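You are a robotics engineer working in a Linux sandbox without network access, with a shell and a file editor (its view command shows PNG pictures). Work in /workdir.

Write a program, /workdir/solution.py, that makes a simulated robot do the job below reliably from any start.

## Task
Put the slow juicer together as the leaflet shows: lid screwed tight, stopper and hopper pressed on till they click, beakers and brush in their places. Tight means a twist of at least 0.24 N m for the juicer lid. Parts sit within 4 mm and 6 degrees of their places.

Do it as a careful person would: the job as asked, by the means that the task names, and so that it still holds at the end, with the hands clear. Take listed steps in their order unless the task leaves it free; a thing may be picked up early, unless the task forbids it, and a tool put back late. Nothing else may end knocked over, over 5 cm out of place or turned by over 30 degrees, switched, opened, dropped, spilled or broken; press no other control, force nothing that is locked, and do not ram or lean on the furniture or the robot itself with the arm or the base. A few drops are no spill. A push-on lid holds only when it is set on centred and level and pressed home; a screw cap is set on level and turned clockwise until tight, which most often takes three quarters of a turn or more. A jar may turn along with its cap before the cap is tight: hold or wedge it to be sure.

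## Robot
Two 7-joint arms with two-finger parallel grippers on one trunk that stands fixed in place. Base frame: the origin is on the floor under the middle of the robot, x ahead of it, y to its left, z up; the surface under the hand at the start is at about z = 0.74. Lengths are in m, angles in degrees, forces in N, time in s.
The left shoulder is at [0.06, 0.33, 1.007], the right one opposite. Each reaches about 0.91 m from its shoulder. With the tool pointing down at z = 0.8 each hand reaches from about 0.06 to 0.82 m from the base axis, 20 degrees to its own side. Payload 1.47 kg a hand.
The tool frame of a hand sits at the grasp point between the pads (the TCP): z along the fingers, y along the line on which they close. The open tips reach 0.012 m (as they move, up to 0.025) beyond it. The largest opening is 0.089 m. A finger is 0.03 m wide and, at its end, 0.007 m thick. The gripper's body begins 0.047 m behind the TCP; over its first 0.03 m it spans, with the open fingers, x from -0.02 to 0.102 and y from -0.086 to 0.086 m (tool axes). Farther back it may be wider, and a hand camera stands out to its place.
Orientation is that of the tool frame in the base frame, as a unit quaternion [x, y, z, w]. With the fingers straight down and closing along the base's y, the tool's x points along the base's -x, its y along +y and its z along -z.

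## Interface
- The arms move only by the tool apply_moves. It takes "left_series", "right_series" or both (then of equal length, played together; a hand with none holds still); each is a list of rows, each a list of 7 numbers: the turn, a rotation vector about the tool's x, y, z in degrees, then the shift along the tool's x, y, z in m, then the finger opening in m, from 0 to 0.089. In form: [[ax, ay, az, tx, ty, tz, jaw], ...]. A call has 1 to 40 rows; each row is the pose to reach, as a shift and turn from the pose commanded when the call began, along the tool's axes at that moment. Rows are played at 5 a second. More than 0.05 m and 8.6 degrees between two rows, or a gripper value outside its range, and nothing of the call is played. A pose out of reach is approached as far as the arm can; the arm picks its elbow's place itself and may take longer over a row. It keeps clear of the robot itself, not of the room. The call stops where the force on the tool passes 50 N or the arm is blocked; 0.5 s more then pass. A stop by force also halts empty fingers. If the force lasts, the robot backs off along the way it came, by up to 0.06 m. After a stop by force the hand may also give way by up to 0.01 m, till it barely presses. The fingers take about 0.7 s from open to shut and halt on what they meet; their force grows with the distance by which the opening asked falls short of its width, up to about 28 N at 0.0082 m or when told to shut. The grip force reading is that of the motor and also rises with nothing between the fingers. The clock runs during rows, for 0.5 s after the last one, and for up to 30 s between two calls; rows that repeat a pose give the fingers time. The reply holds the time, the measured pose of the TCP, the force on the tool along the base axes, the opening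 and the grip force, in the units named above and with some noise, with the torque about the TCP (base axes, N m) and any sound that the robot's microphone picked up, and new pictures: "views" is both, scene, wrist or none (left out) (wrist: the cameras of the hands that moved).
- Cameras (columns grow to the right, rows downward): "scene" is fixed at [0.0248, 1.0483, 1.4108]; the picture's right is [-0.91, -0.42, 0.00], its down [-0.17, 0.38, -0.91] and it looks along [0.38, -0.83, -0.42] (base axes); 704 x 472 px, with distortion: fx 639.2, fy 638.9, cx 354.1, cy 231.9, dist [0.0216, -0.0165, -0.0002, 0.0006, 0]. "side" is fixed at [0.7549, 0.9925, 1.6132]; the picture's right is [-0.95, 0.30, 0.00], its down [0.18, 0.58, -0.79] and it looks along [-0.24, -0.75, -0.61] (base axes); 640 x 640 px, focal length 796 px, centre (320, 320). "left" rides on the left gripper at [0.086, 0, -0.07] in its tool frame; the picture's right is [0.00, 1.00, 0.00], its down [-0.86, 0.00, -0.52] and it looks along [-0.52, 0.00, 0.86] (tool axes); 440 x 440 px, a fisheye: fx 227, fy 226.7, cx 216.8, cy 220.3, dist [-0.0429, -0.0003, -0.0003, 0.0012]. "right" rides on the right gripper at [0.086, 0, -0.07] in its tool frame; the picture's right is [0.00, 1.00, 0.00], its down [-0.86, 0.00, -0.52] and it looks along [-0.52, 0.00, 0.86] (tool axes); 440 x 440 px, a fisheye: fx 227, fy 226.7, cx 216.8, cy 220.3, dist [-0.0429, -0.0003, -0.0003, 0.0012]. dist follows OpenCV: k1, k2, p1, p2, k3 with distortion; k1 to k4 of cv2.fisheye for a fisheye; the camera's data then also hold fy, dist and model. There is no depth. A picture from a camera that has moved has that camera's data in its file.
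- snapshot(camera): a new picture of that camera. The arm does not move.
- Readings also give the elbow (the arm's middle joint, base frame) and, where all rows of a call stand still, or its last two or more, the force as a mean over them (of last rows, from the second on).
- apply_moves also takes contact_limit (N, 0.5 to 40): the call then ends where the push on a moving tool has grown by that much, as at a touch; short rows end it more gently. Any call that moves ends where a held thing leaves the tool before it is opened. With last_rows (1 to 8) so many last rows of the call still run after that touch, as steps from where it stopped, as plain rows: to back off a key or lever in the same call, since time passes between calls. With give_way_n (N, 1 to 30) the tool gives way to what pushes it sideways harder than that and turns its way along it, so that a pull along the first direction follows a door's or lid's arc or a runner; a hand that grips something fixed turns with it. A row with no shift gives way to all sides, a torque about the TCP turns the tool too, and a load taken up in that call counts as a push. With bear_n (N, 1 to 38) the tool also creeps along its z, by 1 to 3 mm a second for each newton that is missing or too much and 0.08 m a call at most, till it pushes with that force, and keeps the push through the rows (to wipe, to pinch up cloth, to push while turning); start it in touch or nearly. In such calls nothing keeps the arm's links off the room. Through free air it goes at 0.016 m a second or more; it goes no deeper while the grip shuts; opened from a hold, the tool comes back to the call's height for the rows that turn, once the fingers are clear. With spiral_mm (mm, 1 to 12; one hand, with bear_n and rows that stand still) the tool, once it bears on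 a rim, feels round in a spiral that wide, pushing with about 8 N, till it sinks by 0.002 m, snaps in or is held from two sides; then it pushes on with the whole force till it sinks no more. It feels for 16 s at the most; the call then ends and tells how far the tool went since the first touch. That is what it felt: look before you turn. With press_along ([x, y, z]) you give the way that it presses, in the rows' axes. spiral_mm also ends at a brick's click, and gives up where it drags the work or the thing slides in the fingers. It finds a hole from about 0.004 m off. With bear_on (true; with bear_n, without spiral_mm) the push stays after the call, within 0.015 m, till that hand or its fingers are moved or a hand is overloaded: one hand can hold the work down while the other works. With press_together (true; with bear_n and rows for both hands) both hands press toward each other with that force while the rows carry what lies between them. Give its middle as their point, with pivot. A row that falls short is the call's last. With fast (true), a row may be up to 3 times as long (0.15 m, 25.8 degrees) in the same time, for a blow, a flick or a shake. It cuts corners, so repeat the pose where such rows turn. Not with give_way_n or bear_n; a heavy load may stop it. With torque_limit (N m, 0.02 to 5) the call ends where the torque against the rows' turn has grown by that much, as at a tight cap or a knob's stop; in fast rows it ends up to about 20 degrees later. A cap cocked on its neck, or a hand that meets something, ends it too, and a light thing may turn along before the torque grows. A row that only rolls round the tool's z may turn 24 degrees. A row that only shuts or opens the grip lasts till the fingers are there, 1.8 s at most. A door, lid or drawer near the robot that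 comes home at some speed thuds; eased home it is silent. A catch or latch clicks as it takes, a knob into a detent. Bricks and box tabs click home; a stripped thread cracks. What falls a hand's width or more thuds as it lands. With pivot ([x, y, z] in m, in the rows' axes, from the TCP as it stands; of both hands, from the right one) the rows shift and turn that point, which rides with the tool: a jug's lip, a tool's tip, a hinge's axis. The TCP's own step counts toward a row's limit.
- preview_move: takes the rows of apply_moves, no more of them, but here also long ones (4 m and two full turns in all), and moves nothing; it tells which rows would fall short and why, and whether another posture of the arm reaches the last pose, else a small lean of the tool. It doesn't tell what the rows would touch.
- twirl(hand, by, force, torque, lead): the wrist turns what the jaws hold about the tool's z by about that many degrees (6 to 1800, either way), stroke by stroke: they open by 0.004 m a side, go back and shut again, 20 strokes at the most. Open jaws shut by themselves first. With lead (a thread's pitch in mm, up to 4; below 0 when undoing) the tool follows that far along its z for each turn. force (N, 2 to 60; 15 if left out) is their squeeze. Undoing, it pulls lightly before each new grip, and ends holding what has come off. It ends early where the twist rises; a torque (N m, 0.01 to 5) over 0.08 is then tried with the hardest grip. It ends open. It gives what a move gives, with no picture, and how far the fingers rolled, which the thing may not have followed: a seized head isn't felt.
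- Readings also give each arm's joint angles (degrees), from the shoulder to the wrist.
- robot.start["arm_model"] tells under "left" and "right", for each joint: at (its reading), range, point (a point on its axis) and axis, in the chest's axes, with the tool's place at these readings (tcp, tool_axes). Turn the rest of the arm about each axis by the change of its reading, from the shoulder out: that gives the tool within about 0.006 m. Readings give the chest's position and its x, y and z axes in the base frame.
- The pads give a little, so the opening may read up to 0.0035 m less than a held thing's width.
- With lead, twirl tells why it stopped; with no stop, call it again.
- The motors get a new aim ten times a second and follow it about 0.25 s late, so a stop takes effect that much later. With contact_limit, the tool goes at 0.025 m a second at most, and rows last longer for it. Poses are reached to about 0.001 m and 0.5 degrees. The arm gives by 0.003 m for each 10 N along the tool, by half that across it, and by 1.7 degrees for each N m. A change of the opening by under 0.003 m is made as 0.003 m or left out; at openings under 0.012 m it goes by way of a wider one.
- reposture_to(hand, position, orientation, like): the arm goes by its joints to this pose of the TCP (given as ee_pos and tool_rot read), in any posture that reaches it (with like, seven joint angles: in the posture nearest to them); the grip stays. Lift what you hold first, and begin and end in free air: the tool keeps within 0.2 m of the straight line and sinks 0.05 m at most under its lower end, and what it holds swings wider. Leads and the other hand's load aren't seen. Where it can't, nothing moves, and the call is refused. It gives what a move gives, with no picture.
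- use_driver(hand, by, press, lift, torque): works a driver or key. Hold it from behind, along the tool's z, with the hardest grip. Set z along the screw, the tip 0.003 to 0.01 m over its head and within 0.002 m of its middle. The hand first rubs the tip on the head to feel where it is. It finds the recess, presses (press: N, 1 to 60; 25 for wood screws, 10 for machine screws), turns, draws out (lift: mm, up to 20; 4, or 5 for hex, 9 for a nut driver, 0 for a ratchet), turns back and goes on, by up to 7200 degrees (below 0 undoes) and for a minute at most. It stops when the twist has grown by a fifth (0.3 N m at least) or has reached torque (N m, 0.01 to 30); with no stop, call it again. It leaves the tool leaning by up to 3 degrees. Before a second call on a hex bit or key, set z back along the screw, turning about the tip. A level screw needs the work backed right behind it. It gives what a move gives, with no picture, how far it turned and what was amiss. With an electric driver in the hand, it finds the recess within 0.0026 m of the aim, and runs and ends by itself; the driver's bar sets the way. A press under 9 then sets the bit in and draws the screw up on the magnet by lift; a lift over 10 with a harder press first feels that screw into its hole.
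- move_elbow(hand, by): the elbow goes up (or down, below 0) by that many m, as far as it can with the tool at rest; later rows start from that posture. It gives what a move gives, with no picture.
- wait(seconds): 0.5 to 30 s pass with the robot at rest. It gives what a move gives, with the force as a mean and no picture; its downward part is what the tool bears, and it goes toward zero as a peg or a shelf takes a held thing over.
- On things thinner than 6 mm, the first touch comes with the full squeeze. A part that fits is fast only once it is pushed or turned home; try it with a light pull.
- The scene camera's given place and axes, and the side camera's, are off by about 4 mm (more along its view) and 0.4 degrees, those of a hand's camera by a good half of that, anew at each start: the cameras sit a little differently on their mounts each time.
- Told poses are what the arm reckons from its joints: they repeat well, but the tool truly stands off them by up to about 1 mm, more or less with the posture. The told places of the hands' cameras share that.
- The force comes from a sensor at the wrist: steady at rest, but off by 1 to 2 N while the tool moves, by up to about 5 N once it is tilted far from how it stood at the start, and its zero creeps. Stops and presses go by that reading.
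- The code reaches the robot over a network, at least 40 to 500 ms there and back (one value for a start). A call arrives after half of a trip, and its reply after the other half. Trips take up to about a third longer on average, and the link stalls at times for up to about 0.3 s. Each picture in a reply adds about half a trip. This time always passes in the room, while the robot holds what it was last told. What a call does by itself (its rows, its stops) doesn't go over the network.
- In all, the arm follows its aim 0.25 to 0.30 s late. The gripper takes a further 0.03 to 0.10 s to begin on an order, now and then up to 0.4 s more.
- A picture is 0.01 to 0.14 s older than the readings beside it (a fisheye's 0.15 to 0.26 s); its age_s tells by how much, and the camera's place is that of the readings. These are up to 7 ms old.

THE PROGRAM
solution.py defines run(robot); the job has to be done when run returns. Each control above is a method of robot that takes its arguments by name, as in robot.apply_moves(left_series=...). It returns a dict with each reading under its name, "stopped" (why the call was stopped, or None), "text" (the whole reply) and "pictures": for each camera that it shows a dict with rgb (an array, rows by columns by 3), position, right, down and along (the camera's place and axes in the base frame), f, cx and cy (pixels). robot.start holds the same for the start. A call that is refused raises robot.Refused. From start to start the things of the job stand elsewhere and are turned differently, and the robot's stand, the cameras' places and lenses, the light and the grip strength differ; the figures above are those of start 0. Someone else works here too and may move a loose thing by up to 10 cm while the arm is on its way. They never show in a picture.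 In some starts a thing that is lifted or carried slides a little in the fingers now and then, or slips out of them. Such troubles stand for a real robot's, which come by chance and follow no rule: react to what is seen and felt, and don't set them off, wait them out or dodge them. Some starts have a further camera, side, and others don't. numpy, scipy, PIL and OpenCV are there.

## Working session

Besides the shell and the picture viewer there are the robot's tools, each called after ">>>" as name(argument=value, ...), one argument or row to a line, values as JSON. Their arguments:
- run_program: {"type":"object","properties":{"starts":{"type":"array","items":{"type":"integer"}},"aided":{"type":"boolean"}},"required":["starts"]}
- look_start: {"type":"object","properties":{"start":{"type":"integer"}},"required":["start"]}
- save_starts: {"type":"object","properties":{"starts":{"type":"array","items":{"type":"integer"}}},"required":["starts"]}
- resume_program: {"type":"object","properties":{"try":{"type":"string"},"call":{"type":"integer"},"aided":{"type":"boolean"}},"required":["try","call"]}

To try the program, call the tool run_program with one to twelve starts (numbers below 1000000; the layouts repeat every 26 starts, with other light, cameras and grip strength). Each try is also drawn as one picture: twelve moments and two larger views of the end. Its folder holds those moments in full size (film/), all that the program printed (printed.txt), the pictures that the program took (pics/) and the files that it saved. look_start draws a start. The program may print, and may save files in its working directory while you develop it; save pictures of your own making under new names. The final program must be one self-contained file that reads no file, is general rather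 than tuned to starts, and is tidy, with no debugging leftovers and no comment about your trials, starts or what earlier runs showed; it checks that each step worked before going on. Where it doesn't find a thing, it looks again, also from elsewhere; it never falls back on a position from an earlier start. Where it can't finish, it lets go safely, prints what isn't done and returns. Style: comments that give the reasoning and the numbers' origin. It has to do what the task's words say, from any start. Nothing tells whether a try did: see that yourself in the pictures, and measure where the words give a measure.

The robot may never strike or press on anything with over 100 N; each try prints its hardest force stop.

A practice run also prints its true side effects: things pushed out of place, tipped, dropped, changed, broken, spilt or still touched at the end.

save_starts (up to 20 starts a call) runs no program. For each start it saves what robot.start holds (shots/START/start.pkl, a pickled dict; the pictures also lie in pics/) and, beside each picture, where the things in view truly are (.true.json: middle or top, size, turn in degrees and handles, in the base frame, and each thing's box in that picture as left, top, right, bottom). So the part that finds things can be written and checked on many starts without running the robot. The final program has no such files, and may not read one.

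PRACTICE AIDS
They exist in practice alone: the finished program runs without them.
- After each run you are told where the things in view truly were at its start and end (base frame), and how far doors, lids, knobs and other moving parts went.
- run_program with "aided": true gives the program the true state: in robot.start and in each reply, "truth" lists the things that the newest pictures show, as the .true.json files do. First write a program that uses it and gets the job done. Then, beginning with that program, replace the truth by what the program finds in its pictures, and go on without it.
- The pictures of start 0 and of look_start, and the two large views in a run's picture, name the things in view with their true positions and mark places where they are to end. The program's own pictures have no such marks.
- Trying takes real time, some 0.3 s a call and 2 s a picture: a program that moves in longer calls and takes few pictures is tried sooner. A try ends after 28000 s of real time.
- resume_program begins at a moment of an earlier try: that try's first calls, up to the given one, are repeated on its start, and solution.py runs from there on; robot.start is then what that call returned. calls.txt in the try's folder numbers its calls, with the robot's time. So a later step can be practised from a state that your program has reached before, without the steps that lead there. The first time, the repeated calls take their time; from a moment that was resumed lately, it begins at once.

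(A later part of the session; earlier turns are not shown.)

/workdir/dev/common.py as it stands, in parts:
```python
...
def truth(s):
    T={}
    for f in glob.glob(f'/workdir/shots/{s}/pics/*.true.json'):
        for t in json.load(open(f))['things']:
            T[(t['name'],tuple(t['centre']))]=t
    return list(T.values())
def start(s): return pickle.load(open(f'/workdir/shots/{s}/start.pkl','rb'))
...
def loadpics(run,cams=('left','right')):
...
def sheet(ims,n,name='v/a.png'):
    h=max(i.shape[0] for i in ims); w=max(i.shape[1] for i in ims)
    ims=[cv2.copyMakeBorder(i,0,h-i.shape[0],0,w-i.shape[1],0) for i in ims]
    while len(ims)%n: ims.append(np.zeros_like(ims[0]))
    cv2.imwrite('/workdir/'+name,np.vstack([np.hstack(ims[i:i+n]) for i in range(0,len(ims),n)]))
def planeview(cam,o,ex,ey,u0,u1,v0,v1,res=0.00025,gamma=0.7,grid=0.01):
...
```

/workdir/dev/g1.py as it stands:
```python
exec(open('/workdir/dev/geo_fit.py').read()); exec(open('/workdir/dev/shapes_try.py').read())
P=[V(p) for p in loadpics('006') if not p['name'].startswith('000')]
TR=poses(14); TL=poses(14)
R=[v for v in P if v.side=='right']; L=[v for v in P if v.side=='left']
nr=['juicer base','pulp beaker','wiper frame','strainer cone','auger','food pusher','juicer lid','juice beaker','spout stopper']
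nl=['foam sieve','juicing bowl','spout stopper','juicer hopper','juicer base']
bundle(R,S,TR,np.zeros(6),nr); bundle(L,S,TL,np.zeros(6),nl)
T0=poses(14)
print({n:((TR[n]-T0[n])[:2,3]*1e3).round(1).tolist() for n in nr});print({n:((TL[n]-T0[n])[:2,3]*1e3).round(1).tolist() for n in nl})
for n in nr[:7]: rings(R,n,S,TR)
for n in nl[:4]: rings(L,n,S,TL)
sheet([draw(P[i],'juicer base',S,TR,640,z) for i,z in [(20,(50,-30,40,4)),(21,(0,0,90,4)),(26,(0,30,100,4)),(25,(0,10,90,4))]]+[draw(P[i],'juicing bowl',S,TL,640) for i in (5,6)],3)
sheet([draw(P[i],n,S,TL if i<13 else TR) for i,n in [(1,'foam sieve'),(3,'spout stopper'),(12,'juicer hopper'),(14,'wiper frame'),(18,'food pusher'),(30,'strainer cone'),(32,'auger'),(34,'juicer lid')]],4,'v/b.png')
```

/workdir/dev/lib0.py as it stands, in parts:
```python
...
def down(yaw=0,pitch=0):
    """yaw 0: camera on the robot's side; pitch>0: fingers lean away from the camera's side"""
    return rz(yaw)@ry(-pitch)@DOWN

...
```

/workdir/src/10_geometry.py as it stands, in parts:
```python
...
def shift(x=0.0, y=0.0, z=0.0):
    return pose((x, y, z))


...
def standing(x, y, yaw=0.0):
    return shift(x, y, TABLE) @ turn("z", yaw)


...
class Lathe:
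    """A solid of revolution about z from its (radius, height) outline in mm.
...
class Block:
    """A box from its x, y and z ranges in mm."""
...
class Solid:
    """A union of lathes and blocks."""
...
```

View /workdir/v/a.png

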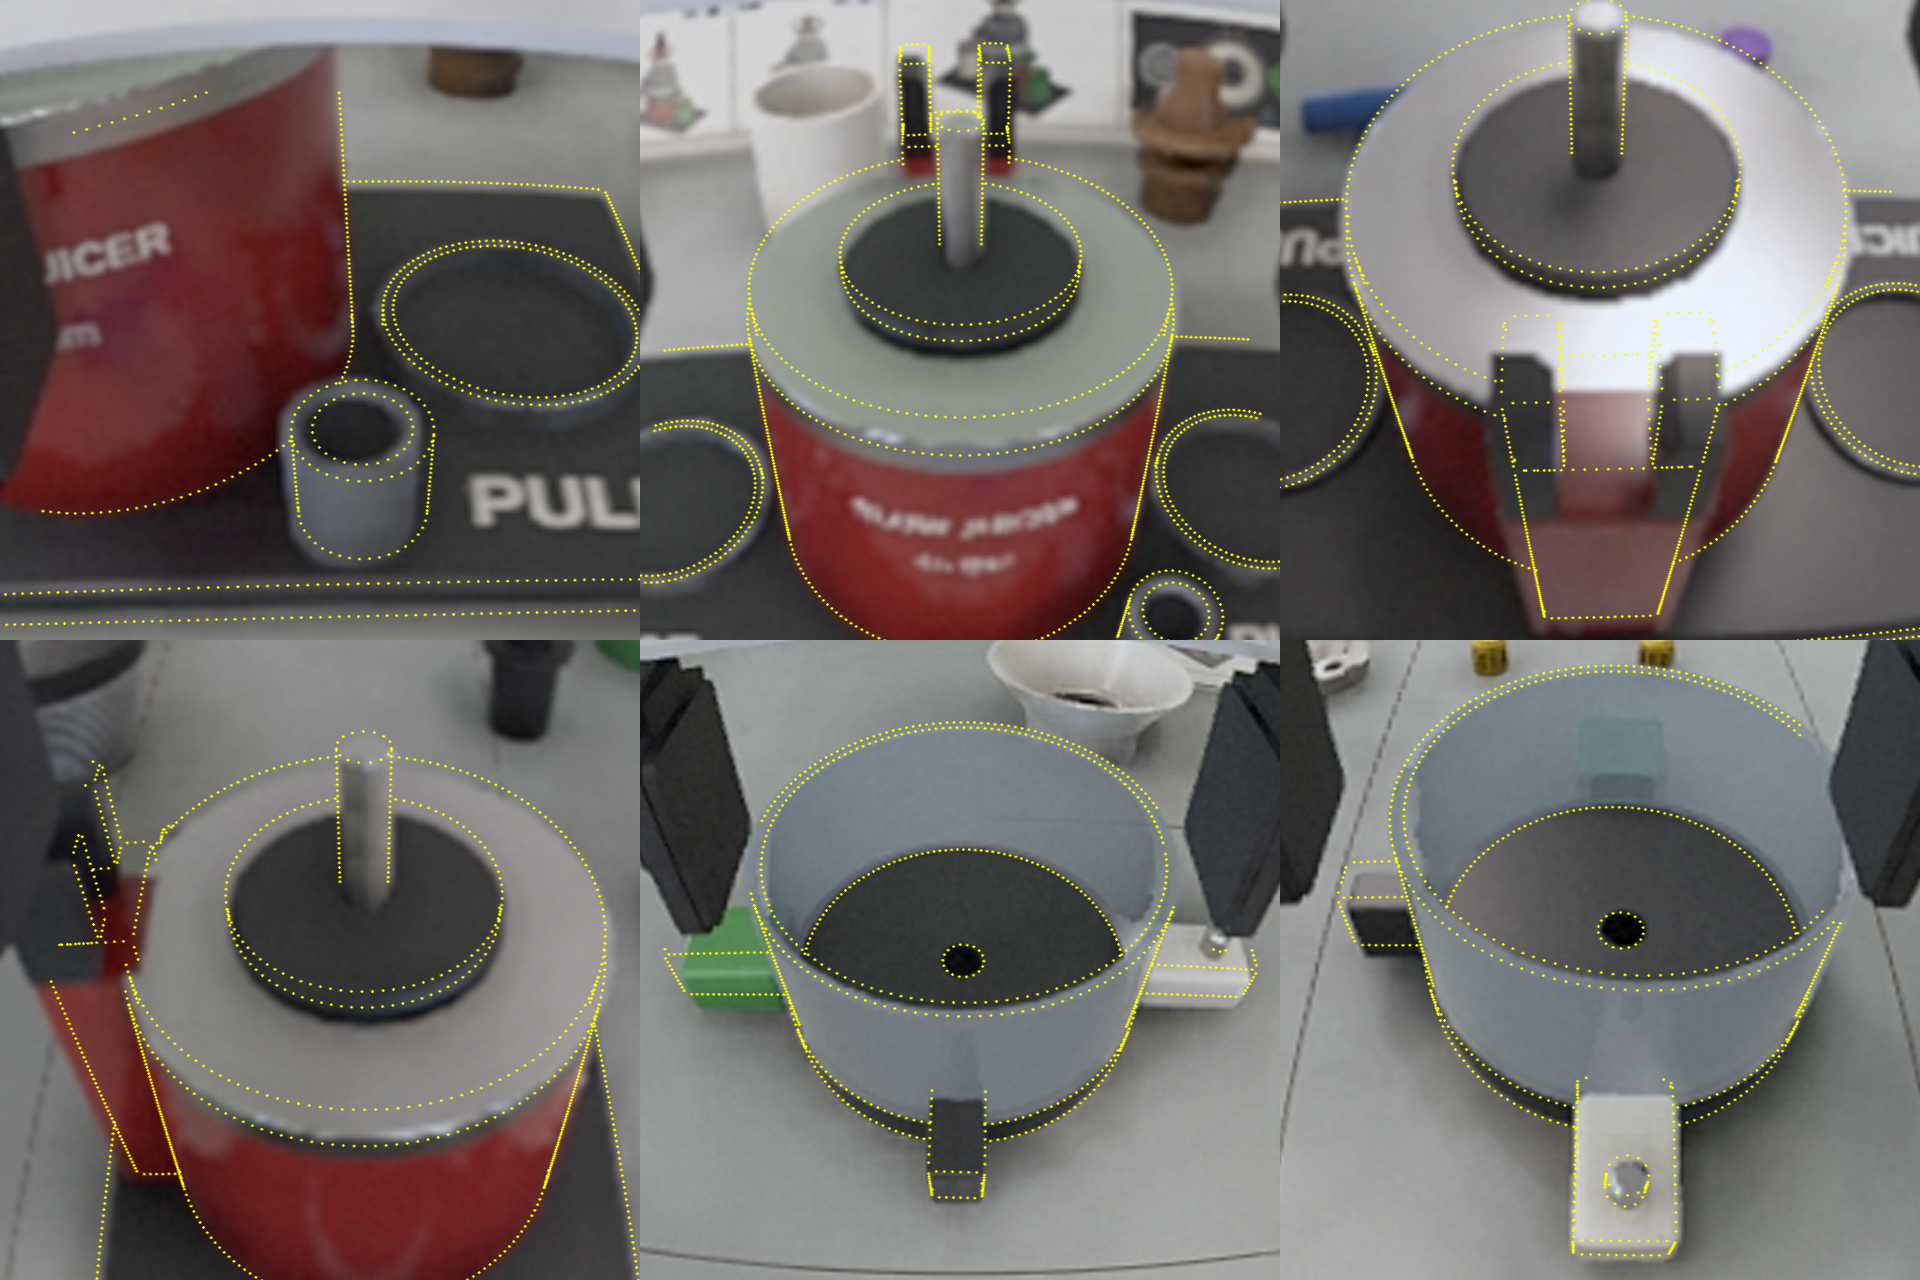

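View /workdir/v/b.png

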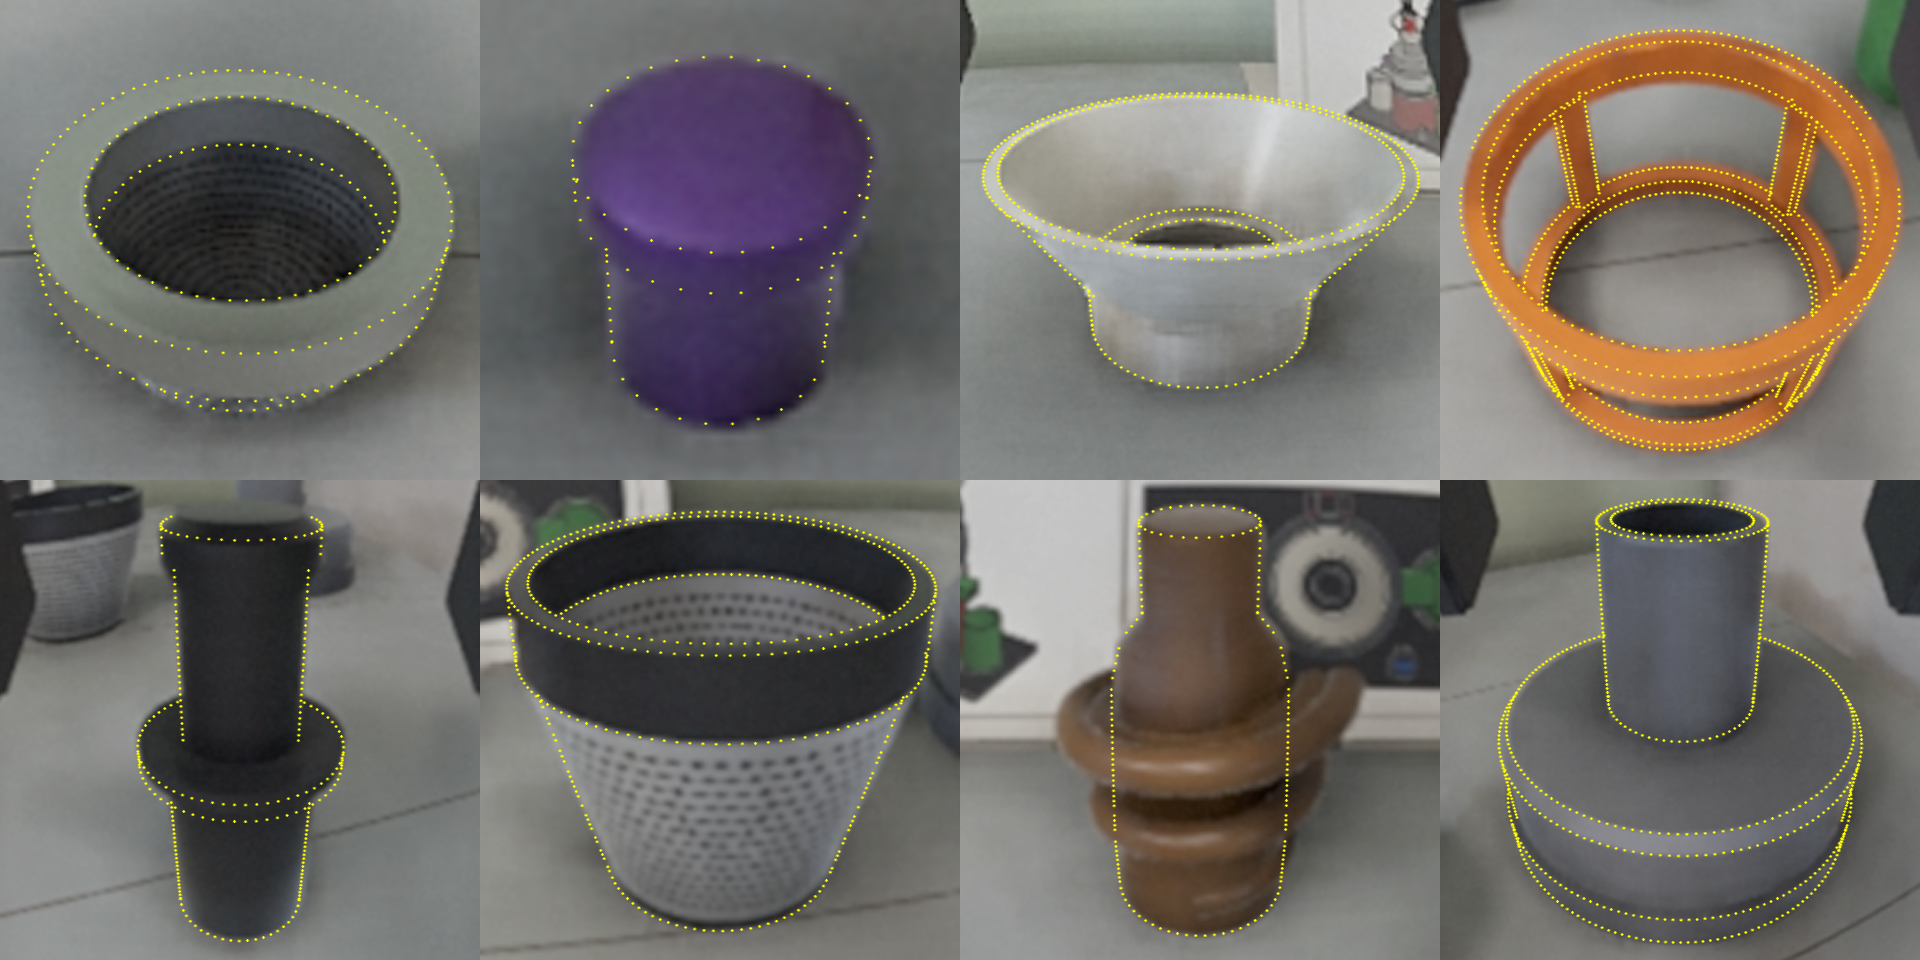

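```bash
cd /workdir; cat > dev/shapes_try.py <<'E'
BEAKER=Solid(Lathe([(0,0),(28.5,0),(29,70),(26,70),(26,3,0),(0,3)]))
RING=[(31,10,0),(34,10,0),(34,16),(31,16)]
S={
'juicer base':Solid(Block((-140,140),(-77.5,77.5),(0,9)),
   Lathe([(0,10),(57.5,10),(55,96),(55,104),(30,104),(30,109),(5,109,0),(5,149),(0,151)]),
   Lathe(RING,(97,0)),Lathe(RING,(-97,0)),Lathe([(9,10,0),(13,10),(13,36),(9,36)],(56,-60)),
   Block((-17,17),(45,72),(10,114)),Block((-17,-7),(56,72),(114,136)),Block((7,17),(56,72),(114,136))),
'juice beaker':BEAKER,'pulp beaker':BEAKER,
'foam sieve':Solid(Lathe([(0,0),(21,0),(24.5,17,0),(29.5,17.5),(29.5,27),(21.8,27),(21.8,17),(18,2,0),(0,2)])),
'juicing bowl':Solid(Lathe([(6,0,0),(52,0),(52,12),(52,62),(49,62),(49,12),(6,12)]),Block((-86,-50),(-10,10),(12,24)),Block((50,83),(-13,13),(12,31)),Block((-6,6),(50,71),(13,31)),Lathe([(0,24),(4,24),(4,32),(0,32)],(-74,0))),
'wiper frame':Solid(Lathe([(40,0),(46.5,0),(46.5,8),(40,8)]),Lathe([(42,47),(48,47),(48,61),(42,61)]),*[Block((42,46.5),(-4.5,4.5),(8,47),a) for a in (45,135,225,315)]),
'strainer cone':Solid(Lathe([(6,0,0),(26.5,0),(39,56,0),(40.7,56),(40.7,71),(37,71),(37,56),(23.5,3),(6,3,0)])),
'auger':Solid(Lathe([(0,0),(19,0),(19,14,0),(17,52,0),(15,60,0),(10.5,66,0),(10.5,84),(0,84)])),
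'food pusher':Solid(Lathe([(0,0),(15.7,0),(15.7,45,0),(21.5,45),(21.5,49),(12,49,0),(12,84,0),(14,86,0),(14,93),(10,96,0),(0,96)])),
'spout stopper':Solid(Lathe([(0,0),(8.7,0),(8.7,16,0),(10.4,16),(10.4,21),(8,22,0),(0,22)])),
'juicer lid':Solid(Lathe([(52,0,0),(56,0),(56,14),(54,14,0),(53.5,35),(50.5,39.5),(20.5,40),(20.5,95),(17.4,95),(17.4,37,0),(50,34,0)])),
'juicer hopper':Solid(Lathe([(21.5,0,0),(25.5,0),(25.5,14,0),(27,16,0),(45,42),(42,42),(24,17),(17.5,17),(17.5,14,0),(21.5,14,0)])),
}
def poses(s):
    Ts={t['name']:standing(t['centre'][0],t['centre'][1],t['yaw']) for t in truth(s) if t['name'] in S}
    Ts['juicing bowl']=Ts['juicing bowl']@shift(0.0015,-0.0095)
    return Ts
E
sed -i 's/^for n in nr\[:7\]/for n in nr[:1]/; s/^for n in nl\[:4\]/for n in nl[1:2]/' dev/g1.py; python3 dev/g1.py
```

```text
fix mm [0.87 0.4  0.51] deg [-0.3   0.1  -0.07] rms 0.51
fix mm [ 0.97  0.88 -0.94] deg [ 0.    0.12 -0.39] rms 0.45
{'juicer base': [-0.3, 0.0], 'pulp beaker': [-0.6, -0.0], 'wiper frame': [-1.0, 0.0], 'strainer cone': [-0.6, -0.0], 'auger': [0.0, 0.9], 'food pusher': [-0.5, -0.0], 'juicer lid': [-0.4, -0.1], 'juice beaker': [-1.1, 0.3], 'spout stopper': [-1.0, -0.2]}
{'foam sieve': [0.7, 1.0], 'juicing bowl': [0.8, 1.2], 'spout stopper': [0.5, 0.9], 'juicer hopper': [0.6, 0.6], 'juicer base': [4.0, -0.3]}
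juicer base [-140.   140.   -77.5   77.5    0.     9. ] -> [-139.9  139.9  -76.8   76.4   -2.5    9.2] sd [0.1 0.  0.  0.  0.1 0. ] rms 0.51 w 0.88
juicer base [57.5 10. ] -> [57.2 11.9] sd [0.1 0.2] rms 0.33 w 0.63
juicer base [55. 96.] -> [54.2 95.1] sd [0.1 0.2] rms 0.59 w 0.88
juicer base [ 55. 104.] -> [ 54.8 103.7] sd [0.  0.1] rms 0.33 w 0.91
juicer base [ 30. 104.] -> [ 29.8 104.7] sd [0.1 0.2] rms 0.27 w 1.00
juicer base [ 30. 109.] -> [ 29.8 109.1] sd [0.  0.1] rms 0.36 w 0.94
juicer base [  5. 149.] -> [  5.  149.5] sd [0.1 0.1] rms 0.43 w 0.80
juicer base [34. 16. 97.  0.] -> [34.1 18.1 95.9 -1. ] sd [0.  0.1 0.1 0.1] rms 0.35 w 0.94
juicer base [31. 16. 97.  0.] -> [31.6 15.9 96.6  0.1] sd [0.1 0.1 0.1 0.1] rms 0.54 w 0.87
juicer base [ 34.  16. -97.   0.] -> [ 34.3  16.9 -96.6  -0.1] sd [0.  0.1 0.1 0.1] rms 0.26 w 0.97
juicer base [ 31.  16. -97.   0.] -> [ 31.   16.4 -96.8  -0.4] sd [0.1 0.2 0.1 0.1] rms 0.39 w 0.94
juicer base [ 13.  10.  56. -60.] -> [ 12.2   9.8  56.1 -60.8] sd [0.2 0.4 0.2 0.3] rms 0.54 w 0.64
juicer base [ 13.  36.  56. -60.] -> [ 12.9  38.3  55.9 -60.6] sd [0.1 0.2 0.1 0.1] rms 0.49 w 0.69
juicer base [  9.  36.  56. -60.] -> [  8.6  39.   55.7 -61.2] sd [0.1 0.2 0.1 0.1] rms 0.42 w 0.97
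juicer base [-17.  17.  45.  72.  10. 114.] -> [-17.5  17.4  46.5  71.9  13.1 110.3] sd [0.1 0.1 0.1 0.1 0.5 0.3] rms 0.53 w 0.73
juicer base [-17.  -7.  56.  72. 114. 136.] -> [-16.5  -7.6  57.5  73.1 110.2 133.8] sd [0.1 0.1 0.1 0.2 0.9 0.2] rms 0.39 w 0.69
juicer base [  7.  17.  56.  72. 114. 136.] -> [  8.1  17.2  57.4  72.9 111.2 133.7] sd [0.1 0.1 0.1 0.2 0.9 0.2] rms 0.45 w 0.73
juicing bowl [52.  0.] -> [51.8 -1.7] sd [0.1 0.4] rms 0.33 w 0.82
juicing bowl [52. 12.] -> [52.1 12.5] sd [0.1 0.3] rms 0.30 w 0.97
juicing bowl [52. 62.] -> [52.  61.8] sd [0.  0.1] rms 0.36 w 0.73
juicing bowl [49. 62.] -> [48.9 60.8] sd [0. 0.] rms 0.36 w 0.83
juicing bowl [49. 12.] -> [49.1 12.3] sd [0.1 0.1] rms 0.23 w 0.93
juicing bowl [ 6. 12.] -> [ 6.  12.2] sd [0.1 0.2] rms 0.24 w 0.92
juicing bowl [-86. -50. -10.  10.  12.  24.] -> [-86.4 -50.  -10.2  10.8  11.6  24.4] sd [0.1 3.  0.1 0.1 0.6 0.3] rms 0.43 w 0.61
juicing bowl [ 50.  83. -13.  13.  12.  31.] -> [ 50.1  82.  -12.4  13.8  15.3  29.5] sd [2.9 0.2 0.1 0.1 0.5 0.6] rms 0.50 w 0.52
juicing bowl [-6.  6. 50. 71. 13. 31.] -> [-6.2  6.3 50.  70.5 14.7 27.6] sd [0.1 0.1 3.  0.2 0.7 0.2] rms 0.37 w 0.82
juicing bowl [  4.  24. -74.   0.] -> [  4.1  22.1 -73.9  -0.3] sd [0.2 0.6 0.2 0.2] rms 0.26 w 0.95
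juicing bowl [  4.  32. -74.   0.] -> [  3.3  31.6 -74.3  -0.4] sd [0.1 0.4 0.2 0.2] rms 0.54 w 0.93
```

View /workdir/v/a.png

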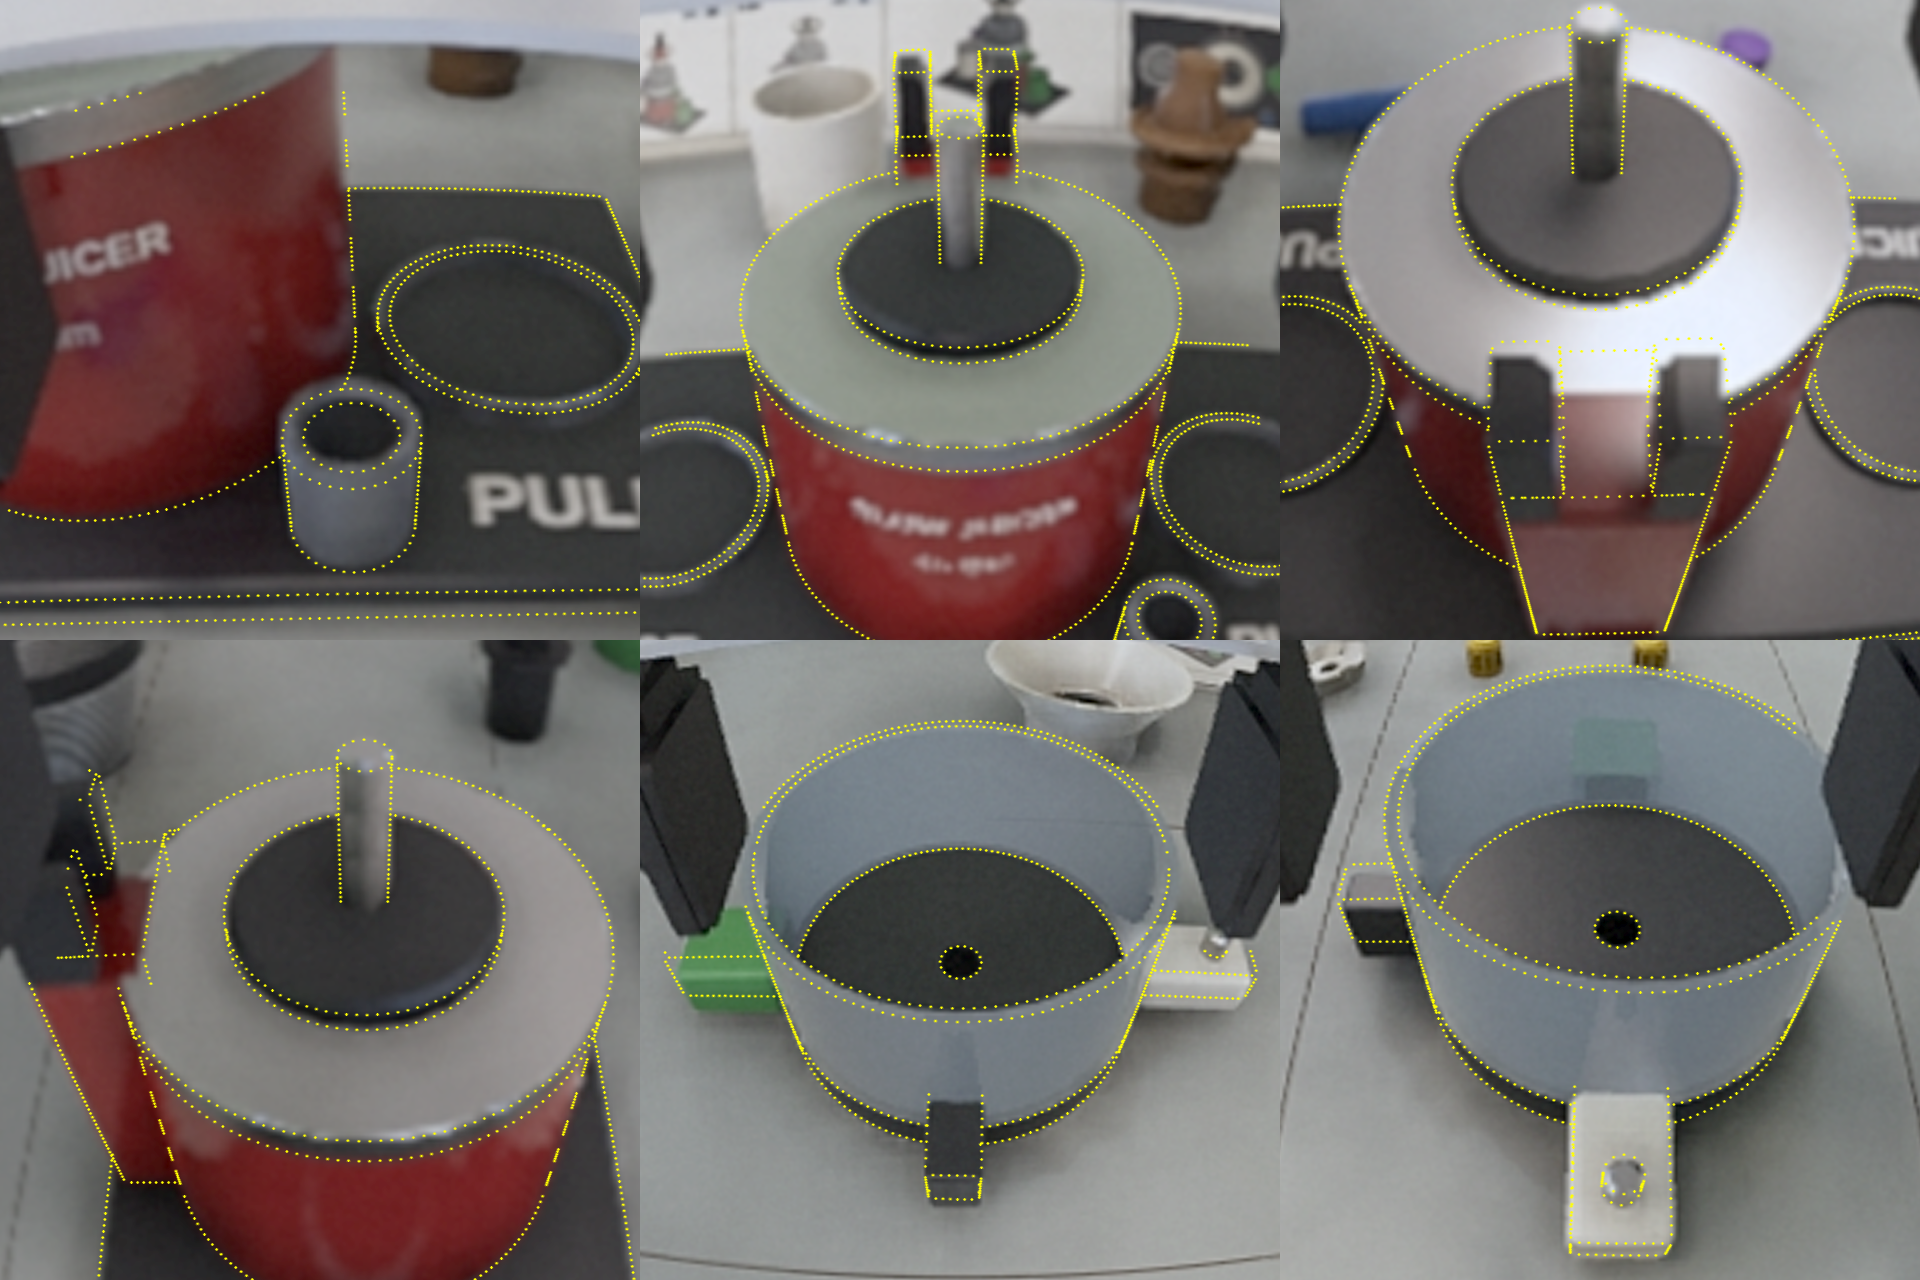

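```bash
cd /workdir; ls runs/006_start14/pics | grep -E 'side|scene' | grep png; grep -n 'left p' runs/006_start14/printed.txt | sed -n '15,16p' | cut -c1-200; cat > dev/g2.py <<'E'
exec(open('/workdir/dev/geo_fit.py').read())
import lib0
Q=loadpics('006',('side','scene')); print([q['name'] for q in Q])
ims=[]
for q,p,yaw in [(Q[2],[0.596,0.2,0.83],270),(Q[3],[0.596,0.2,0.83],270),(Q[4],[0.596,0.2,0.95],180),(Q[5],[0.596,0.2,0.95],180)]:
    R=lib0.down(yaw); ex=R[:,1] if yaw==270 else R[:,0]
    ims.append(planeview(q,p,ex,-R[:,2],-0.11,0.13,-0.04,0.3,0.0005,grid=0.02))
P=[p for p in loadpics('006') if not p['name'].startswith('000')]
p=P[2]; R=lib0.down(0); o=p['position']-R@lib0.CAM
ims.append(planeview(p,o+R[:,0]*0.015,R[:,1],-R[:,2],-0.1,0.0,-0.03,0.09,0.00021,gamma=0.5))
ims.append(planeview(p,o+R[:,1]*0.0445,R[:,0],-R[:,2],-0.05,0.05,-0.03,0.09,0.00021,gamma=0.5))
for s in (22,4):
    S=start(s); ims.append(planeview(S['pictures']['scene'],S['left_ee_pos'],R[:,0],-R[:,2],-0.11,0.13,-0.04,0.24,0.0005,grid=0.02))
sheet(ims,4)
E
python3 dev/g2.py
```

```text
000_scene.png
000_side.png
032_side.png
034_scene.png
037_side.png
039_scene.png
24:t=43.1 left p=[0.5959 0.2    0.8302] err=0.2 F=[ 0.3  0.  -0.1] T=[0.01 0.06 0.  ] w=0.089 g=0.1 q=[ 68.  48. -67. 104.  50.  63.  72.] {} ["left joints allow a turn about the tool's z of: [270.0, 
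26:t=49.8 left p=[0.5962 0.2001 0.9504] err=0.5 F=[ 0.1  0.1 -0.1] T=[-0.01  0.02 -0.01] w=0.089 g=0.0 q=[ 63.  28. -60.  98.  26.  69.  -4.] {} ["left joints allow a turn about the tool's z of: [180.
['000_scene', '000_side', '032_side', '034_scene', '037_side', '039_scene']
```

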